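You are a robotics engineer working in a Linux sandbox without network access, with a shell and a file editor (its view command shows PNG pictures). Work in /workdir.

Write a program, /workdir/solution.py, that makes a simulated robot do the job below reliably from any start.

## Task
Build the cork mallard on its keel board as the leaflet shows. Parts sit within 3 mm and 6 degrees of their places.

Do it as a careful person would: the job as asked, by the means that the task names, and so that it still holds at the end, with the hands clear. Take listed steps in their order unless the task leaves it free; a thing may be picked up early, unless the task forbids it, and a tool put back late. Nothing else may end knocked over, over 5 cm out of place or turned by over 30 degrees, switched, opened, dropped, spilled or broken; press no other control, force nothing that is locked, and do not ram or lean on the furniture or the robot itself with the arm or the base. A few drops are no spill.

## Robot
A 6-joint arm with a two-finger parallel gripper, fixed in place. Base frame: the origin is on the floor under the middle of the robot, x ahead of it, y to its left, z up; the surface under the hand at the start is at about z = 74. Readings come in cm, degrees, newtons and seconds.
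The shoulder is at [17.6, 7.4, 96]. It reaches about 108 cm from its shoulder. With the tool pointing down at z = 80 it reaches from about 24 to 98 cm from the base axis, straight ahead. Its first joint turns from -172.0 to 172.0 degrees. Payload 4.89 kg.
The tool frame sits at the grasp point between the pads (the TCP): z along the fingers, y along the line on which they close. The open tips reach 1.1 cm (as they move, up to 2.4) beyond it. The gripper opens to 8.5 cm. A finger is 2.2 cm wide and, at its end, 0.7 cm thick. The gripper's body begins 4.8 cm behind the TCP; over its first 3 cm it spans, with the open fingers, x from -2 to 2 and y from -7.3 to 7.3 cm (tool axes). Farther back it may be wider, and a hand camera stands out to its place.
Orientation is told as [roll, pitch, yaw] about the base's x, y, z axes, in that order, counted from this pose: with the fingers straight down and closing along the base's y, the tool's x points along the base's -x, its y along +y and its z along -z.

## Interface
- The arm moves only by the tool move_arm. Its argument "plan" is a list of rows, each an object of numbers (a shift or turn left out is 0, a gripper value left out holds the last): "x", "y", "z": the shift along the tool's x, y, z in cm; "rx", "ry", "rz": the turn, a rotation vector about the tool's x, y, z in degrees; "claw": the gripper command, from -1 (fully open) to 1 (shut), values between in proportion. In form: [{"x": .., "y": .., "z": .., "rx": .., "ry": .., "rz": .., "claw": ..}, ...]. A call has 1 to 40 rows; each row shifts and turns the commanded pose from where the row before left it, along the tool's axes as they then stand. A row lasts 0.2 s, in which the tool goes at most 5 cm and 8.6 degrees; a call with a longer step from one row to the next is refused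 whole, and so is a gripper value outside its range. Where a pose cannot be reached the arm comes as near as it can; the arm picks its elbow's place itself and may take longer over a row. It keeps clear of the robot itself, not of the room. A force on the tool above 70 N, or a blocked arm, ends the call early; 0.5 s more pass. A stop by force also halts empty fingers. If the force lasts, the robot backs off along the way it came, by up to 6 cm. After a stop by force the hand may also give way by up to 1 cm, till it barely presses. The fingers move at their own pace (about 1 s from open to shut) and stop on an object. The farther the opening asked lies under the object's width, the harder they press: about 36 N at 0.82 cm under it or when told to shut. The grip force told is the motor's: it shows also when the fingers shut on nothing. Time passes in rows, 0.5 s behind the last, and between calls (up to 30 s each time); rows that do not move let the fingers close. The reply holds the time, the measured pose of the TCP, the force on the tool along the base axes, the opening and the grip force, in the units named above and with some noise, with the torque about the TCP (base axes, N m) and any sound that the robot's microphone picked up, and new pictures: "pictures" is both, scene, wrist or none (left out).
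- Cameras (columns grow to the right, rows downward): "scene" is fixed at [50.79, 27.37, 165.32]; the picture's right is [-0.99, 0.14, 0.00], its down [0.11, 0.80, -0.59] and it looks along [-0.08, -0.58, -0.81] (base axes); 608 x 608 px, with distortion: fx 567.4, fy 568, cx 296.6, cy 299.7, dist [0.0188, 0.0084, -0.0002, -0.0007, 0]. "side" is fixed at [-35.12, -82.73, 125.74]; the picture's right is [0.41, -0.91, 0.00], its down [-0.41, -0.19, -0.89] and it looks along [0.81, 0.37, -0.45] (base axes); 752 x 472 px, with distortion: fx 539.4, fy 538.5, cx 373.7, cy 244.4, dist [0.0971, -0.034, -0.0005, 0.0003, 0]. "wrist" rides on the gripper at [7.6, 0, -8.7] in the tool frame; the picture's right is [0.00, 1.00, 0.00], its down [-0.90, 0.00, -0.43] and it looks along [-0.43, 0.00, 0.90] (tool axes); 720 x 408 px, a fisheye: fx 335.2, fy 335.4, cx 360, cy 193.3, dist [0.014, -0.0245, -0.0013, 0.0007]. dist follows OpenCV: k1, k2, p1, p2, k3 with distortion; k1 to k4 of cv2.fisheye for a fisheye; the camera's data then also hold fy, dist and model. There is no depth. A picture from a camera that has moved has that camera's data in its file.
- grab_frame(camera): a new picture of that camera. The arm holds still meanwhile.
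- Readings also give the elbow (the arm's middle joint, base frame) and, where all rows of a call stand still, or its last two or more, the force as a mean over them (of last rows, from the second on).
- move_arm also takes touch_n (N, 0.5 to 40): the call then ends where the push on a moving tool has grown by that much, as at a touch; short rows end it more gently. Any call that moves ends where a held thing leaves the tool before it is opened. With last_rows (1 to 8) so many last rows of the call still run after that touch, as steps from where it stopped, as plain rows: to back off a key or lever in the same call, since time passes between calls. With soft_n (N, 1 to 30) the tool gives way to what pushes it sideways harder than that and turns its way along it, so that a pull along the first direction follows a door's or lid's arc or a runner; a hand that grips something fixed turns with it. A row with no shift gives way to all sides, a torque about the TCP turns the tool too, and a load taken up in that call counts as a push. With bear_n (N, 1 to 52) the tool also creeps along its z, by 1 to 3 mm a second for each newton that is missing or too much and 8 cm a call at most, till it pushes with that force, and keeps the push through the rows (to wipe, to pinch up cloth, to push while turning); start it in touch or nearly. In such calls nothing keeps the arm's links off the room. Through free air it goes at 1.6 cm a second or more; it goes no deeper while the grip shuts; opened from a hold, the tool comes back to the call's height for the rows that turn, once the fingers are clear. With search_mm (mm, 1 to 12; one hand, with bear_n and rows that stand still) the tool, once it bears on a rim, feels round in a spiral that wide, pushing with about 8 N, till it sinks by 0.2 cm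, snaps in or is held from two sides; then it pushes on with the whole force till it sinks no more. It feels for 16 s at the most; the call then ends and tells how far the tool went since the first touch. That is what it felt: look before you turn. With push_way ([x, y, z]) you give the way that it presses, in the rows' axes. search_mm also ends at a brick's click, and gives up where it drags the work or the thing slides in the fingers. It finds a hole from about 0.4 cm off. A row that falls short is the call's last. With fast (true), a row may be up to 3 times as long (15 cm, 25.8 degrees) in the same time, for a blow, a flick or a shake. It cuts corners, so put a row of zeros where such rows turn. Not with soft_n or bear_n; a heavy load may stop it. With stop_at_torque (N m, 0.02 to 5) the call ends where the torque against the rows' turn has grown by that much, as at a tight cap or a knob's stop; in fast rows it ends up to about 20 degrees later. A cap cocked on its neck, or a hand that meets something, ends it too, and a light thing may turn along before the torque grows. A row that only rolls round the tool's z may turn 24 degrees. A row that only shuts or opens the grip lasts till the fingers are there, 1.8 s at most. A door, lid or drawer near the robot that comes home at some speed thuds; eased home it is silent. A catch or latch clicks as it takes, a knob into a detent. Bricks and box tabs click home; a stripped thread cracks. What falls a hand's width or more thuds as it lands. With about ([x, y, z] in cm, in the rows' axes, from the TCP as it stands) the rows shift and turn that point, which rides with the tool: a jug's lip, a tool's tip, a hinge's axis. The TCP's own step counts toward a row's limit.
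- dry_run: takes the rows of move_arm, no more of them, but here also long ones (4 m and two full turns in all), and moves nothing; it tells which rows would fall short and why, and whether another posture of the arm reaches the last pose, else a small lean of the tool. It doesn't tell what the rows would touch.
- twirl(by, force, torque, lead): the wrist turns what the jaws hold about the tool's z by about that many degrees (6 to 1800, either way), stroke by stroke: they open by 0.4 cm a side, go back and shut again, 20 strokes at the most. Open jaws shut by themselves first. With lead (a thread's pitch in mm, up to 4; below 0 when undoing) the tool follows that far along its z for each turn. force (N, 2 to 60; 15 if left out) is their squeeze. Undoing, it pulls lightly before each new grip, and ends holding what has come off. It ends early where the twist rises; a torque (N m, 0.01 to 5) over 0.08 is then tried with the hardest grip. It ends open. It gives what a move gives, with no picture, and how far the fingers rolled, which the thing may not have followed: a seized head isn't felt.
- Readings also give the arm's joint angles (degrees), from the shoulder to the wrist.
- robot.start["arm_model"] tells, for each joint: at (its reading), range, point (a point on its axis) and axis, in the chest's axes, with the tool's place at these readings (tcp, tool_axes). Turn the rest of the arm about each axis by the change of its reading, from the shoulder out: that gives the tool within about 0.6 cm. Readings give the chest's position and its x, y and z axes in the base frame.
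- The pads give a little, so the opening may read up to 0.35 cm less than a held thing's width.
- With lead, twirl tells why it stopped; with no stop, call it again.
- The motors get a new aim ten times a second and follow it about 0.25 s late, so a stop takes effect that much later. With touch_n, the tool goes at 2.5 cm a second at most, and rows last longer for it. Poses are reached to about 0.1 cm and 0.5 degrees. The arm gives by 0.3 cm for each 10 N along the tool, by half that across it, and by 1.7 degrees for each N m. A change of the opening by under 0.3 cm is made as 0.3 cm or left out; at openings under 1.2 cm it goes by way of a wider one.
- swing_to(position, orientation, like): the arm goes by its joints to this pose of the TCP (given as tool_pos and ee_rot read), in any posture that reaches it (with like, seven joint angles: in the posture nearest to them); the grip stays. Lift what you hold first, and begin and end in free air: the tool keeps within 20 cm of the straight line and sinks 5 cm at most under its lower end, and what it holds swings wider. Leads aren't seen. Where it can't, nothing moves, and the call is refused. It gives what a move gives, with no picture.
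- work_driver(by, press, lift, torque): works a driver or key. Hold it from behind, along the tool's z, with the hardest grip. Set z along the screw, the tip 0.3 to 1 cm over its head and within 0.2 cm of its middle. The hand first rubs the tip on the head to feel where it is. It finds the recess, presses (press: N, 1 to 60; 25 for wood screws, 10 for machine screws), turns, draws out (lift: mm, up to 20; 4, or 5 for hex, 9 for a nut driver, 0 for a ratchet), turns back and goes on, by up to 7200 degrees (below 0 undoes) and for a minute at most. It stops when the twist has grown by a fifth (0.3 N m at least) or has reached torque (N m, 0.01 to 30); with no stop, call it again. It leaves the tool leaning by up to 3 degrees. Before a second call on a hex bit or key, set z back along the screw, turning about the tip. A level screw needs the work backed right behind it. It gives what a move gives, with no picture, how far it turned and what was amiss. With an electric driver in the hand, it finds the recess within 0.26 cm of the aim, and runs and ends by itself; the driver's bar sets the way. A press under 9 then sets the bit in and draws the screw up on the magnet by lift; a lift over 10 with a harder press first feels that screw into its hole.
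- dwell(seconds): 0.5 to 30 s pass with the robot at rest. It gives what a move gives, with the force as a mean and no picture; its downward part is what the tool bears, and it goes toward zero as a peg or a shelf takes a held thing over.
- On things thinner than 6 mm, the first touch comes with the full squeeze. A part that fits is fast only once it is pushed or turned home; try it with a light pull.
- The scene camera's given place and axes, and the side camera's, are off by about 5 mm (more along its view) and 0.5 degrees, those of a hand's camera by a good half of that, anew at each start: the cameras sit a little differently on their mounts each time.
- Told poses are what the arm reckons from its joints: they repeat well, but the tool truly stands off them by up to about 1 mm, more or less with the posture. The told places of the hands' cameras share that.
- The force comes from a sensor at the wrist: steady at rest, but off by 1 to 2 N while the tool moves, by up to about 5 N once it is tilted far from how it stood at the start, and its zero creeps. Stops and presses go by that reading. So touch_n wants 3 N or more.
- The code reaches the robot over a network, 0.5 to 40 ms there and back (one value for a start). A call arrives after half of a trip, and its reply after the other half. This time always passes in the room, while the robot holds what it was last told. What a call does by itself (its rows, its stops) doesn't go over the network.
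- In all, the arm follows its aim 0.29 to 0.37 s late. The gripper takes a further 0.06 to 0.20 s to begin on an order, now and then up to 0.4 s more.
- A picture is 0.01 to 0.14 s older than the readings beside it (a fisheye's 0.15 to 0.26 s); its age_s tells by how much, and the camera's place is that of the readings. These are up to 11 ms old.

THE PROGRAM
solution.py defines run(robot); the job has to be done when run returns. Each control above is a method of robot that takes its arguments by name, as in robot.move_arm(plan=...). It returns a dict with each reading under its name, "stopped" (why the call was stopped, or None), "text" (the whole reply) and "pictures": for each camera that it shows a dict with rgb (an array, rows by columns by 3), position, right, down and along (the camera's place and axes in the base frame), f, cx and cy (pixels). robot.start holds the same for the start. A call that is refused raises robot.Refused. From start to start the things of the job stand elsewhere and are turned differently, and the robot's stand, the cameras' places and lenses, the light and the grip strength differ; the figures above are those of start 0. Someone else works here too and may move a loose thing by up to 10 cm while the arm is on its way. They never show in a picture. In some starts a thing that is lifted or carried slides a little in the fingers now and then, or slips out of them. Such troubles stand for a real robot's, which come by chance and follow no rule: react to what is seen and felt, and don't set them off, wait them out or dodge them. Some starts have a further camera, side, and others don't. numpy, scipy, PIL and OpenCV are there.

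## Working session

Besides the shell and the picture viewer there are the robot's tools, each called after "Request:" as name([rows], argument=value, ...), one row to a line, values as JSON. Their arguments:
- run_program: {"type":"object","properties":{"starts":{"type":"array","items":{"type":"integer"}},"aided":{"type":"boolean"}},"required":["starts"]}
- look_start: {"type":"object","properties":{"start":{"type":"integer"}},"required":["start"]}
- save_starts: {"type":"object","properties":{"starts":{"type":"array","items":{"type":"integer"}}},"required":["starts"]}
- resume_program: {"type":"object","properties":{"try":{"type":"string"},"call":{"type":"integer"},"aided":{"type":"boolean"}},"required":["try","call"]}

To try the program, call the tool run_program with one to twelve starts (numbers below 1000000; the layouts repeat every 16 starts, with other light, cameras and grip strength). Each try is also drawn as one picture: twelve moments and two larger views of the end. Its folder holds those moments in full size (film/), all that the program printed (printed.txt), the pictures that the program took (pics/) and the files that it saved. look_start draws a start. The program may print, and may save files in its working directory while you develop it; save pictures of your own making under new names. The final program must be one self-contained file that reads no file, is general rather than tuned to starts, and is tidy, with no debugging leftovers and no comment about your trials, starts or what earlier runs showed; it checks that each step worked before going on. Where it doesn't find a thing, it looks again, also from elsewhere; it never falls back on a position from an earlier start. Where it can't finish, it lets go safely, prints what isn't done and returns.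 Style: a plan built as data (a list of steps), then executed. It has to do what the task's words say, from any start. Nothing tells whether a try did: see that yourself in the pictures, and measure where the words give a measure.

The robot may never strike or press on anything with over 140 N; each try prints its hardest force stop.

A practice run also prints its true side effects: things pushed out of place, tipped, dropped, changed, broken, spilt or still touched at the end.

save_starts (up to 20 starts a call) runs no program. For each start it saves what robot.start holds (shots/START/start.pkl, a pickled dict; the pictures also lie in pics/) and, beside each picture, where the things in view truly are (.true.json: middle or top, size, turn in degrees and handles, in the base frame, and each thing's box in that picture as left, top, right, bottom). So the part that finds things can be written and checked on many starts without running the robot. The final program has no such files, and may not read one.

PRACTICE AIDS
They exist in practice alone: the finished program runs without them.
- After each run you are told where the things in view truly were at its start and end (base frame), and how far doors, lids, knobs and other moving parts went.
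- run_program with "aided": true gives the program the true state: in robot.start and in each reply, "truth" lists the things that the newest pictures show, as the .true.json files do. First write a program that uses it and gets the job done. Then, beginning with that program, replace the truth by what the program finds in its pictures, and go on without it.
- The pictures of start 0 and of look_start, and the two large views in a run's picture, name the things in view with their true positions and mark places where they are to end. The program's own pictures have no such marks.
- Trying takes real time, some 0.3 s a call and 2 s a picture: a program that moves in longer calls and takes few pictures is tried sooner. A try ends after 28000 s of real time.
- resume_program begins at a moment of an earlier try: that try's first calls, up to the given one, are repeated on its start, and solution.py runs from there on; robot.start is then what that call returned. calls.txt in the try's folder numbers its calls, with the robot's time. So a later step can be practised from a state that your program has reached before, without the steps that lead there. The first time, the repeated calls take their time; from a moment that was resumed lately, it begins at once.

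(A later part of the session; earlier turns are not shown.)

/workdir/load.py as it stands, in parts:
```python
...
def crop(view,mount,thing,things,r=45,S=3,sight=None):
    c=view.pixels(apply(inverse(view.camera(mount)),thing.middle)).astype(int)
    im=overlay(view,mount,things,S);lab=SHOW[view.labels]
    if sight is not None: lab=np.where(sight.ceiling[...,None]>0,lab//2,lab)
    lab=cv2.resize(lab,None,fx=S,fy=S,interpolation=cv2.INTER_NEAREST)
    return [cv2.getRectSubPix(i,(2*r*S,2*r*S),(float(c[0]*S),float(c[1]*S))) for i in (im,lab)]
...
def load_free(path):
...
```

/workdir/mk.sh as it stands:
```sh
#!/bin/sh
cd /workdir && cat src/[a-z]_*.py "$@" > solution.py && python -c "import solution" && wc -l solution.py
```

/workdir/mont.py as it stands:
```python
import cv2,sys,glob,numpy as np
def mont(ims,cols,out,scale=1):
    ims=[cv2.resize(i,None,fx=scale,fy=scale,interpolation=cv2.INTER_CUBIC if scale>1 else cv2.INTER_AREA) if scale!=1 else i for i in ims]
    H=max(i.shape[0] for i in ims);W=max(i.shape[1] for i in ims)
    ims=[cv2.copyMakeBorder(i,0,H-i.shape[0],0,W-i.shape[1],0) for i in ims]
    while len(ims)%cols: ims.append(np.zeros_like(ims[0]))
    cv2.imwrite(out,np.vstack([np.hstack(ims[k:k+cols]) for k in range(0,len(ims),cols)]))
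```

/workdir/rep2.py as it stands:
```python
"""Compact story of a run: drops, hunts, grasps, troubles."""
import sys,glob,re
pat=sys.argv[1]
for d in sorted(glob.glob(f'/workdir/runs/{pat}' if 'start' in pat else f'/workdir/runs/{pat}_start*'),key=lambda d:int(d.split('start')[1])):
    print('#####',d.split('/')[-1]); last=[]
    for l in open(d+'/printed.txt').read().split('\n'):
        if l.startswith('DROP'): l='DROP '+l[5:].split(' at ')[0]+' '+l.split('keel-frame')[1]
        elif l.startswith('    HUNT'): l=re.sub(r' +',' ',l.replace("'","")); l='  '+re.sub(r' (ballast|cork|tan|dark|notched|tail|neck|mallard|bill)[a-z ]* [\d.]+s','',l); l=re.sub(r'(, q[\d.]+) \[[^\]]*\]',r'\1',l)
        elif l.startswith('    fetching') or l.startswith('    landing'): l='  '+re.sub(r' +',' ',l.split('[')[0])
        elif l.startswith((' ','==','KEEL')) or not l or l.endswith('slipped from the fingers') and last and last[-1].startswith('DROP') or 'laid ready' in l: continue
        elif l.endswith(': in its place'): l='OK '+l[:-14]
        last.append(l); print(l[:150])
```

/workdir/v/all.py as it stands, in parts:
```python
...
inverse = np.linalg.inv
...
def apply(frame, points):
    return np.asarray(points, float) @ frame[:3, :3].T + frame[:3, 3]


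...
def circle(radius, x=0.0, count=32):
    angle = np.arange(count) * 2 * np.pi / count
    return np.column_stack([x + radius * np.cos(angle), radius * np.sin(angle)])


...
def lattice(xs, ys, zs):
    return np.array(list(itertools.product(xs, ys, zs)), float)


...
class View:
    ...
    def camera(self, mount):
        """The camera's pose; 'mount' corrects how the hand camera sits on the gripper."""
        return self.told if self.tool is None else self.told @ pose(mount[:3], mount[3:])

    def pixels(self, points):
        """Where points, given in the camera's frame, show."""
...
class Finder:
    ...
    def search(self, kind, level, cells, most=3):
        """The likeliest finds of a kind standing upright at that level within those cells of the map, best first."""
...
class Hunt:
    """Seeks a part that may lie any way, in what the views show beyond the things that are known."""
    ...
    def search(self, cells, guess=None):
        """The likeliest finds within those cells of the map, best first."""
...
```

Request:
resume_program(try="012_start4", call=426)

```text
start 4: the program ran to its end; ended at 1065 s after 51 calls; force stops 0; side effects: none; picture: runs/015_start4/film.png
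truly, at the start (base frame, cm): ballast weight middle [48.7, -36.9, 74.7], turned 160.0 degrees; ballast weight middle [48.4, -49.4, 74.7], turned 169.0 degrees; tan cork ring middle [20.1, -69.9, 74.9], turned -133.0 degrees; dark cork ring middle [72.6, -37.8, 74.9], turned -136.0 degrees; notched cork ring middle [32.4, -86.5, 74.9], turned 50.0 degrees; tail board middle [41.7, -56.1, 75.5], turned -129.0 degrees; cork back middle [62.3, -22.6, 75.8], turned 64.0 degrees; neck collar middle [70.1, -61.4, 74.4], turned -126.0 degrees; mallard head middle [51.3, -74.9, 76.9], turned 80.0 degrees; bill middle [64.8, -67.9, 74.9], turned -116.0 degrees
truly, at the end (base frame, cm): ballast weight middle [55.0, -56.6, 78.9], turned 148.0 degrees; ballast weight middle [51.5, -60.2, 78.9], turned 64.0 degrees; tan cork ring middle [53.0, -58.6, 79.1], turned -135.0 degrees; dark cork ring middle [53.1, -58.6, 80.8], turned -135.0 degrees; notched cork ring middle [53.1, -58.6, 82.5], turned -135.0 degrees; tail board middle [61.1, -50.7, 83.9], turned -137.0 degrees; cork back middle [53.1, -58.6, 85.2], turned -135.0 degrees; neck collar middle [47.5, -64.1, 84.7], turned 140.0 degrees; mallard head middle [47.2, -64.6, 88.1], turned -135.0 degrees; bill middle [44.2, -67.4, 88.6], turned -135.0 degrees; keel board middle [53.1, -58.6, 80.9], turned -135.0 degrees; leaflet middle [65.0, -89.0, 87.3], turned -133.0 degrees
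-0.02 -0.    0.01] [0.  0.2 0. ] F[0.1 0.  1. ] w3.7   
      m  9 t1033 [43.21, -76.44, 76.59] [0.0, -0.2, 170.2] d[-0.   -0.02  0.06] [0.  0.2 0. ] F[0.2 0.2 1.2] w3.7 {'touch_n': 6}  
      m  2 t1035 [43.2, -76.44, 76.6] [-0.1, 0.3, 170.2] d[-0.01 -0.02  0.07] [ 0.  -0.3  0. ] F[0.52 0.24 1.32] w2.08   
    gauge s0.73/0.76 change [-0.01 -0.   -0.  ] [-0.   0.   0.1] bias [-0.01  0.    0.04] [-0.  1.  0.] o18
      m 40 t1045 [41.84, -69.64, 90.49] [-0.2, 0.2, 44.2] d[-0.01 -0.05  0.04] [-0.  -0.1 -0. ] F[0.1 0.2 1.1] w2.08   
    measu s0.64/0.64 change [ 0.03  0.01 -0.02] [-0.  -0.2 -0.1] seat [2.86 0.02 0.08] [0.1 0.3 0. ] o19
      m  4 t1048 [42.46, -68.99, 90.48] [-0.2, 0.2, 44.2] d[-0.01 -0.    0.03] [-0.  -0.1 -0. ] F[-0.1  0.5  1.3] w2.08 {'touch_n': 6}  
      m  2 t1049 [42.46, -68.99, 90.37] [-0.2, 0.7, 44.2] d[-0.03  0.   -0.03] [-0.2 -0.1 -0. ] F[0.  0.  0.8] w2.08 {'touch_n': 6}  
      m  2 t1050 [42.44, -68.99, 90.48] [-0.2, 0.7, 44.2] d[-0.08  0.01  0.01] [-0.3 -0.  -0. ] F[0.5 0.2 1.3] w2.08 {'touch_n': 6}  
      m  9 t1052 [43.27, -68.3, 90.44] [-0.2, 0.7, 44.2] d[-0.   -0.03 -0.03] [-0.3 -0.  -0. ] F[-0.1  0.1  0.8] w2.08 {'touch_n': 5}  
    measu s0.88/0.88 change [ 0.02 -0.    0.01] [-0.   1.1 -0. ] seat [ 0.96  0.06 -0.03] [ 0.1 -1.3  0. ] o20
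      m  3 t1055 [43.63, -67.85, 90.42] [-0.2, 0.7, 44.2] d[-0.06  0.   -0.05] [-0.3 -0.  -0. ] F[0.2 0.4 0.3] w2.08 {'touch_n': 6}  
      m 10 t1057 [44.04, -67.55, 90.49] [-0.2, 0.8, 44.2] d[-0.28 -0.3   0.02] [-0.4  0.  -0. ] F[-0.7 -1.1  0.5] w2.08 {'touch_n': 4} stopped in row 8: the force on the tool changed by as much a 
    measu s0.85/0.85 change [ 0.   -0.04 -0.01] [ 0.   1.2 -0.2] seat [-0.08  0.08 -0.01] [ 0.1 -2.5  0.3] o21
      m  2 t1059 [44.04, -67.53, 90.47] [0.2, 0.4, 44.2] d[0.02 0.   0.  ] [ 0.1  0.  -0. ] F[0.03 0.04 0.83] w3.04   
      m  5 t1061 [44.02, -67.47, 96.48] [0.0, 0.5, 44.2] d[-0.05  0.03  0.01] [-0.1 -0.  -0. ] F[0.3 0.4 0.7] w3.04   
      m  2 t1063 [44.02, -67.47, 96.46] [0.0, 0.5, 44.2] d[-0.05  0.03 -0.01] [-0.1 -0.  -0. ] F[0.24 0.34 0.73] w8.51   
    refine bill q0.73 colour0.77 mid[0.05 0.06 0.  ] [0.05 0.06 0.  ] [ 0.   0.  -0.1] o22
    refine bill q0.76 colour0.77 mid[ 0.03  0.05 -0.11] [ 0.02  0.05 -0.11] [-0.1  0.2  0.1] o23
bill: in its place
      m  4 t1065 [44.04, -67.46, 105.93] [0.0, 0.5, 44.2] d[-0.03  0.04 -0.01] [-0.1 -0.  -0. ] F[ 0.2 -0.1  0.8] w8.51   
The mallard is built.
KEEL 53.17 -58.53 78.14 -135.31 clock 1065.4 cpu 14
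```

```bash
cd /workdir && python mkshim.py 012_start8 11 && ./mk.sh dev.py shim.py; grep " 55[0-9]\.. s\| 56[0-9]\.. s" runs/012_start8/calls.txt
```

```text
['256 566.2 s move_arm', '257 567.3 s move_arm']
2167 solution.py
248 550.1 s move_arm
249 551.2 s move_arm
250 552.9 s move_arm
251 555.4 s move_arm
252 557.6 s move_arm
253 558.7 s move_arm
254 561.9 s move_arm
255 563.0 s move_arm
256 566.2 s move_arm
257 567.3 s move_arm
```

Request:
resume_program(try="012_start8", call=257)

```text
start 8: the program ran to its end; ended at 2781 s after 1236 calls; force stops 0; side effects: none; picture: runs/016_start8/film.png
truly, at the start (base frame, cm): ballast weight middle [44.7, -33.0, 74.7], turned -141.0 degrees; ballast weight middle [52.7, -31.8, 74.7], turned 105.0 degrees; tan cork ring middle [19.1, -60.4, 74.9], turned -126.0 degrees; dark cork ring middle [76.3, -25.6, 74.9], turned -138.0 degrees; notched cork ring middle [33.4, -67.7, 74.9], turned -135.0 degrees; tail board middle [33.8, -45.8, 75.5], turned 126.0 degrees; cork back middle [62.2, -16.4, 75.8], turned -150.0 degrees; neck collar middle [41.0, -43.8, 74.4], turned -35.0 degrees; mallard head middle [47.9, -71.5, 76.9], turned -97.0 degrees; bill middle [55.2, -56.3, 74.9], turned -128.0 degrees
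truly, at the end (base frame, cm): ballast weight middle [55.1, -42.6, 78.9], turned -64.0 degrees; ballast weight middle [51.6, -46.2, 78.9], turned 74.0 degrees; tan cork ring middle [53.0, -44.5, 79.1], turned -135.0 degrees; dark cork ring middle [53.1, -44.6, 80.8], turned -135.0 degrees; notched cork ring middle [53.0, -44.6, 82.5], turned -135.0 degrees; tail board middle [61.1, -36.5, 83.9], turned -135.0 degrees; cork back middle [53.1, -44.5, 85.2], turned -135.0 degrees; neck collar middle [47.5, -50.0, 84.7], turned 45.0 degrees; mallard head middle [47.2, -50.5, 88.1], turned -135.0 degrees; bill middle [44.3, -53.3, 88.6], turned -135.0 degrees; keel board middle [53.1, -44.5, 80.9], turned -135.0 degrees; leaflet middle [76.9, -59.7, 87.3], turned -127.0 degrees
3  0.5  0.6] w3.67 {'touch_n': 6}  
      m  2 t2755 [48.97, -65.31, 76.64] [0.1, 0.1, 60.9] d[0.04 0.03 0.09] [-0.   0.1  0.2] F[-0.26  0.32  0.66] w2.07   
    gauge s0.78/0.81 change [-0.01 -0.02 -0.  ] [ 0.   0.  -0.3] bias [ 0.01 -0.    0.03] [-0.   0.4 -0. ] o388
      m 12 t2759 [41.99, -55.49, 90.56] [0.1, 0.1, 44.9] d[-0.02  0.05  0.07] [ 0.  -0.   0.1] F[-0.38 -0.1   0.22] w2.07   
    measu s0.75/0.75 change [-0.    0.   -0.07] [0.  0.5 0. ] seat [ 2.78 -0.04  0.13] [ 0.  -0.5  0. ] o389
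      m  4 t2762 [42.52, -54.97, 90.58] [0.1, 0.1, 44.9] d[-0.03  0.02  0.09] [ 0.  -0.   0.1] F[-0.8 -0.2  0.5] w2.07 {'touch_n': 6}  
      m  2 t2763 [42.59, -55.06, 90.44] [0.0, -0.4, 44.9] d[ 0.02 -0.03  0.11] [-0.1 -0.1  0.1] F[-0.3 -0.3  0.7] w2.07 {'touch_n': 6}  
      m  2 t2764 [42.53, -54.97, 90.47] [0.0, -0.4, 44.9] d[0.01 0.01 0.16] [-0.1 -0.2  0.2] F[-0.6 -0.3  0.8] w2.07 {'touch_n': 6}  
      m  2 t2765 [42.52, -54.95, 90.34] [0.0, -0.4, 44.9] d[-0.01  0.07  0.09] [-0.2 -0.3  0.2] F[-0.5 -0.1  1. ] w2.07 {'touch_n': 6}  
      m  9 t2767 [43.28, -54.31, 90.37] [0.0, -0.4, 44.9] d[ 0.01 -0.03  0.12] [-0.2 -0.3  0.2] F[-0.3 -0.3  0.6] w2.07 {'touch_n': 5}  
    measu s0.88/0.88 change [ 0.01 -0.01  0.06] [ 0.   0.6 -0.2] seat [ 1.04  0.03 -0.12] [ 0.1 -0.6  0.2] o390
      m  4 t2770 [43.79, -53.81, 90.38] [0.0, -0.4, 44.9] d[ 0.04 -0.01  0.13] [-0.2 -0.3  0.2] F[-0.8 -0.6  0.9] w2.07 {'touch_n': 6}  
      m 10 t2772 [44.09, -53.47, 90.44] [0.1, -0.3, 44.9] d[-0.24 -0.24  0.19] [-0.2 -0.1  0.2] F[-1.6 -0.8  0.8] w2.07 {'touch_n': 4} stopped in row 9: the force on the tool changed by as much a 
    measu s0.86/0.86 change [-0.  0.  0.] [ 0.   0.5 -0. ] seat [-0.12  0.02 -0.07] [ 0.1 -1.1  0.3] o391
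      m  2 t2775 [44.07, -53.48, 90.32] [0.5, -0.4, 44.9] d[-0.02 -0.01  0.07] [0.2 0.1 0.2] F[-0.61 -0.2   0.68] w3.04   
      m  4 t2776 [44.07, -53.45, 96.35] [0.5, -0.4, 44.9] d[-0.02  0.07  0.1 ] [0.2 0.1 0.2] F[-0.3  0.   0.4] w3.04   
      m  2 t2778 [44.07, -53.45, 96.34] [0.6, -0.4, 44.9] d[-0.02  0.07  0.09] [0.3 0.1 0.2] F[-0.29 -0.13  0.29] w8.5   
    refine bill q0.71 colour0.72 mid[0.   0.04 0.  ] [0.   0.05 0.  ] [ 0.   0.  -0.3] o392
    refine bill q0.77 colour0.71 mid[-0.05  0.04 -0.15] [-0.06  0.05 -0.15] [ 0.   0.3 -0.4] o393
bill: in its place
      m  4 t2781 [44.12, -53.5, 106.11] [0.4, -0.4, 44.9] d[0.03 0.02 0.15] [0.1 0.  0.2] F[-0.3 -0.2  0.4] w8.5   
The mallard is built.
KEEL 53.2 -44.4 78.16 -135.17 clock 2781.1 cpu 201
```

```bash
cd /workdir && python rep2.py 016 | cut -c1-120 | head -70; grep -v "^      m\|stock" runs/016_start8/printed.txt | sed -n 5,45p | cut -c1-170
```

```text
##### 016_start8
   HUNT1 low-0.3 [q0.90 [ 45.29 -32.26 76.58] yaw-67 tilt17, q0.66 yaw-67 tilt154] o3
   HUNT2 low-0.0 [q0.96 [ 45.28 -32.34 76.76] yaw-67 tilt17, q0.68 yaw-67 tilt163] o6
tail board: it doesn't go onto its pin
   landing 0.4s cost1.65 lean15 
   HUNT3 low-0.1 [q0.93 [ 72.72 -33.3 76.75] yaw-123 tilt17, q0.73 yaw-123 tilt163] o26
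   HUNT4 low0.0 [q0.95 [ 72.73 -33.3 76.8 ] yaw-123 tilt17, q0.75 yaw-123 tilt163] o29
tail board: it doesn't go onto its pin
   landing 0.4s cost1.74 lean2 
   HUNT5 low-0.0 [q0.91 [ 72.79 -32.62 76.75] yaw-121 tilt17, q0.71 yaw-121 tilt162] o49
   HUNT6 low-0.0 [q0.96 [ 72.78 -32.62 76.77] yaw-121 tilt17, q0.75 yaw-121 tilt163] o52
tail board: it doesn't go onto its pin
   landing 0.4s cost1.71 lean2 
   HUNT7 low-0.1 [q0.92 [ 72.83 -32.54 76.73] yaw-120 tilt17, q0.73 yaw-120 tilt163] o72
   HUNT8 low-0.1 [q0.94 [ 72.86 -32.54 76.75] yaw-120 tilt17, q0.73 yaw-120 tilt162] o75
tail board: it doesn't go onto its pin
   landing 0.4s cost1.74 lean2 
   HUNT9 low-0.1 [q0.91 [ 72.73 -32.41 76.68] yaw-120 tilt17, q0.72 yaw-120 tilt163] o95
   HUNT10 low-0.0 [q0.95 [ 72.71 -32.42 76.77] yaw-120 tilt17, q0.74 yaw-120 tilt163] o98
tail board: it doesn't go onto its pin
   landing 0.4s cost1.73 lean2 
   HUNT11 low-0.1 [q0.91 [ 72.74 -32.46 76.71] yaw-120 tilt17, q0.71 yaw-120 tilt163] o118
   HUNT12 low-0.0 [q0.94 [ 72.75 -32.46 76.75] yaw-120 tilt17, q0.74 yaw-120 tilt163] o121
tail board: it doesn't go onto its pin
   landing 0.4s cost1.73 lean2 
   HUNT13 low-0.0 [q0.91 [ 72.74 -32.4 76.75] yaw-120 tilt17, q0.72 yaw-120 tilt163] o141
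   HUNT14 low-0.0 [q0.95 [ 72.73 -32.43 76.76] yaw-120 tilt17, q0.75 yaw-120 tilt163] o144
tail board: it doesn't go onto its pin
   landing 0.4s cost1.73 lean2 
   HUNT15 low-0.1 [q0.92 [ 72.78 -32.51 76.7 ] yaw-120 tilt17, q0.72 yaw-120 tilt163] o164
   HUNT16 low-0.1 [q0.96 [ 72.77 -32.52 76.75] yaw-120 tilt17, q0.75 yaw-120 tilt163] o167
tail board: it doesn't go onto its pin
   landing 0.4s cost1.76 lean2 
   HUNT17 low-0.1 [q0.90 [ 72.73 -32.5 76.7 ] yaw-120 tilt17, q0.71 yaw-120 tilt163] o187
   HUNT18 low-0.0 [q0.95 [ 72.74 -32.5 76.76] yaw-120 tilt17, q0.74 yaw-120 tilt163] o190
tail board: it doesn't go onto its pin
   landing 0.5s cost1.76 lean2 
   HUNT19 low-0.1 [q0.92 [ 72.79 -32.4 76.72] yaw-120 tilt17, q0.72 yaw-120 tilt163] o210
   HUNT20 low-0.1 [q0.94 [ 72.8 -32.41 76.74] yaw-120 tilt17, q0.73 yaw-120 tilt162] o213
tail board: it doesn't go onto its pin
   landing 0.4s cost1.77 lean2 
   HUNT21 low-0.1 [q0.92 [ 72.66 -32.51 76.72] yaw-120 tilt17, q0.73 yaw-120 tilt163] o233
   HUNT22 low-0.0 [q0.94 [ 72.66 -32.52 76.76] yaw-120 tilt17, q0.74 yaw-120 tilt162] o236
tail board: it doesn't go onto its pin
   landing 0.3s cost1.76 lean2 
   HUNT23 low-0.1 [q0.90 [ 72.72 -32.57 76.71] yaw-120 tilt17, q0.71 yaw-120 tilt163] o256
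   HUNT24 low-0.0 [q0.96 [ 72.7 -32.59 76.79] yaw-120 tilt17, q0.75 yaw-120 tilt163] o259
tail board: it doesn't go onto its pin
   landing 0.3s cost1.76 lean2 
   HUNT25 low-0.1 [q0.93 [ 72.67 -32.49 76.69] yaw-120 tilt17, q0.74 yaw-120 tilt163] o279
   HUNT26 low-0.0 [q0.96 [ 72.67 -32.51 76.78] yaw-120 tilt18, q0.75 yaw-120 tilt162] o282
tail board: it doesn't go onto its pin
   landing 0.4s cost1.76 lean2 
   HUNT27 low-0.0 [q0.91 [ 72.76 -32.41 76.76] yaw-119 tilt17, q0.72 yaw-120 tilt162] o302
   HUNT28 low-0.0 [q0.95 [ 72.76 -32.4 76.77] yaw-120 tilt17, q0.75 yaw-120 tilt163] o305
tail board: it doesn't go onto its pin
   landing 0.3s cost1.77 lean3 
   HUNT29 low-0.1 [q0.91 [ 72.65 -32.55 76.69] yaw-120 tilt17, q0.72 yaw-120 tilt163] o325
   HUNT30 low-0.0 [q0.96 [ 72.62 -32.56 76.76] yaw-120 tilt17, q0.74 yaw-120 tilt162] o328
tail board: it slipped from the fingers
   HUNT31 low-0.3 [q0.62 [ 71.18 -33.07 74.93] yaw-115 tilt131, q0.59 yaw-115 tilt27] o335
   HUNT32 low-0.2 [q0.65 [ 71.2 -33.06 75. ] yaw-115 tilt130, q0.44 yaw-115 tilt25] o338
   fetching_grasp 0.9s cost14.77 lean32 
   landing 0.6s cost7.23 lean36 
   HUNT33 low-0.1 [q0.82 [ 72.87 -32.37 75.4 ] yaw179 tilt1, q0.62 yaw179 tilt161] o345
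OK tail board
OK cork back
OK neck collar
OK mallard head
   fetching_grasp 1.4s cost4.24 lean9 
    HUNT2 tail board 2.4s low-0.0 ['q0.96 [ 45.28 -32.34  76.76] yaw-67 tilt17', 'q0.68 [ 45.04 -31.79  74.87] yaw-67 tilt163'] o6
    fitting_grasp 0.0s cost0.62 lean1 [ 44.52 -30.54  78.34] grip [-5.42  0.    2.43] [-25.1   0.  178.2]
    measu s0.96/0.96 change [-0.01 -0.1  -0.01] [-1.2  0.6  0.4] bias [0. 0. 0.] [0. 0. 0.] o9
    gauge s0.96/0.96 change [-0.01 -0.1  -0.01] [-1.2  0.6  0.4] bias [0. 0. 0.] [0. 0. 0.] o10
    measu s0.94/0.94 change [-0.06 -0.01 -0.  ] [-0.  -0.1  0. ] seat [-0.1   0.03  3.25] [-0.2  0.2  0.1] o11
    measu s0.95/0.95 change [ 0.04 -0.    0.01] [0.  0.1 0. ] seat [-0.01 -0.02  1.38] [-0.2  0.2 -0.4] o12
    measu s0.94/0.94 change [-0.02  0.02 -0.01] [-0. -0. -0.] seat [-0.04 -0.03  1.24] [-0.2  0.3 -0.5] o13
    measu s0.94/0.94 change [ 0.03 -0.03 -0.01] [ 0.1 -0.1 -0.1] seat [-0.    0.04  1.35] [ 0.2 -0.3  0.1] o14
    measu s0.94/0.94 change [-0.01  0.02 -0.01] [ 0. -0.  0.] seat [-0.01  0.04  1.35] [ 0.2 -0.2  0.1] o15
    measu s0.94/0.94 change [-0.   -0.    0.02] [-0.   0.1  0.1] seat [-0.03  0.    1.34] [-0.2 -0.3  1.1] o16
    measu s0.95/0.95 change [ 0.01 -0.   -0.01] [-0.  -0.  -0.1] seat [-0.04 -0.    1.2 ] [-0.2  0.2 -1.2] o17
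    measu s0.94/0.94 change [ 0.01 -0.01  0.01] [-0. -0.  0.] seat [-0.03  0.02  1.31] [ 0.2 -0.   0.2] o18
    measu s0.95/0.95 change [-0.02 -0.03  0.01] [ 0.  0. -0.] seat [-0.05  0.02  1.3 ] [ 0.1 -0.2  1.4] o19
    measu s0.94/0.94 change [ 0.01  0.04 -0.02] [-0.1  0.  -0. ] seat [-0.03  0.01  1.13] [ 0.4  0.5 -1.5] o20
    measu s0.94/0.94 change [-0.01 -0.02  0.01] [-0.  -0.1 -0. ] seat [-0.04  0.02  1.15] [ 0.3  0.3 -1.6] o21
    measu s0.95/0.95 change [ 0.   -0.02  0.03] [ 0.   0.1 -0. ] seat [-0.01 -0.01  1.3 ] [-0.2  0.   1.5] o22
tail board: it doesn't go onto its pin
    landing 0.4s cost1.65 lean15 [ 74.14 -29.84  76.56] 
    refine notched cork ring q0.72 colour0.76 mid[0.14 0.04 0.  ] [0.14 0.04 0.  ] [ 0.   0.  -0.1] o23
== tail board cpu 12
    refine tail board q0.00 colour0.00 mid[-0.47 -0.11  0.  ] [-0.47 -0.17  0.  ] [ 0.  0. -1.] o24
    refine tail board q0.00 colour0.00 mid[-0.38 -0.13 -0.21] [-0.36 -0.15 -0.17] [-0.  -0.8 -0.3] o25
    HUNT3 tail board 3.6s low-0.1 ['q0.93 [ 72.72 -33.3   76.75] yaw-123 tilt17', 'q0.73 [ 73.05 -32.81  74.87] yaw-123 tilt163'] o26
    HUNT4 tail board 2.5s low0.0 ['q0.95 [ 72.73 -33.3   76.8 ] yaw-123 tilt17', 'q0.75 [ 73.04 -32.8   74.91] yaw-123 tilt163'] o29
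    fitting_grasp 0.0s cost0.63 lean1 [ 73.79 -31.67  78.38] grip [-5.42  0.    2.43] [-25.1   0.  178.2]
    measu s0.97/0.97 change [-0.01 -0.03  0.01] [0.1 0.4 0.3] bias [0. 0. 0.] [0. 0. 0.] o32
    gauge s0.97/0.97 change [-0.01 -0.03  0.01] [0.1 0.4 0.3] bias [0. 0. 0.] [0. 0. 0.] o33
    measu s0.95/0.95 change [ 0.03 -0.    0.04] [-0.  -0.2  0. ] seat [0.06 0.11 3.12] [-0.3  0.1  0.2] o34
    measu s0.96/0.96 change [-0.01 -0.03 -0.02] [-0. -0. -0.] seat [-0.02  0.01  1.31] [0.3 0.  0.2] o35
    measu s0.96/0.96 change [0.   0.01 0.01] [-0. -0.  0.] seat [-0.02  0.    1.3 ] [0.2 0.  0.2] o36
    measu s0.96/0.96 change [-0.01 -0.   -0.  ] [ 0. -0.  0.] seat [-0.02  0.01  1.3 ] [0.2 0.  0.2] o37
    measu s0.96/0.96 change [0.02 0.01 0.01] [ 0.  0. -0.] seat [-0.02  0.01  1.3 ] [0.2 0.  0.2] o38
    measu s0.96/0.96 change [-0.01 -0.02 -0.  ] [0. 0. 0.] seat [-0.    0.05  1.34] [0.2 0.  1.1] o39
    measu s0.95/0.95 change [0.01 0.05 0.  ] [-0. -0.  0.] seat [-0.02 -0.02  1.23] [-0.2  0.1 -1.2] o40
    measu s0.96/0.96 change [-0.03 -0.02  0.01] [ 0. -0. -0.] seat [-0.06  0.    1.27] [ 0.3  0.  -0.1] o41
    measu s0.95/0.95 change [ 0.03  0.04 -0.01] [ 0.   0.1 -0. ] seat [-0.01  0.    1.33] [0.3 0.2 1.5] o42
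    measu s0.95/0.95 change [ 0.01 -0.02  0.02] [-0.  -0.1 -0. ] seat [-0.01  0.03  1.22] [-0.2  0.2 -1.5] o43
    measu s0.95/0.95 change [-0.01  0.   -0.03] [-0. -0.  0.] seat [-0.01  0.03  1.22] [-0.2  0.2 -1.6] o44
    measu s0.95/0.95 change [-0.01 -0.01  0.01] [ 0.  0. -0.] seat [-0.02  0.05  1.38] [-0.3 -0.2  1.4] o45
tail board: it doesn't go onto its pin
    landing 0.4s cost1.74 lean2 [ 73.73 -30.67  77.96] 
```

```bash
cd /workdir && cat > t9.py <<'E'
from load import *
ims=[]
for f in ('016_start8/free02','016_start8/free32','016_start8/free33','012_start10/free13'):
    kind,V,mount,b,cells=load_free('runs/'+f+'.pkl')
    r=Hunt(kind,V,mount,b).search(cells)
    for v in V:
        c=crop(v,mount,r[0],[],r=60,S=2)
        pts=apply(inverse(v.camera(mount))@r[0].place,lattice((-5.7,-3.8),(0,),(1,3)))
        cc=v.pixels(apply(inverse(v.camera(mount)),r[0].middle)).astype(int)
        for p in v.pixels(pts):
            for im in c: cv2.circle(im,tuple(int(x) for x in (p-cc)*2+120),2,(0,0,255),-1)
        ims+=c
mont(ims,6,'v/m.png',1)
E
timeout 300 python t9.py
```

```text
(no output)
```

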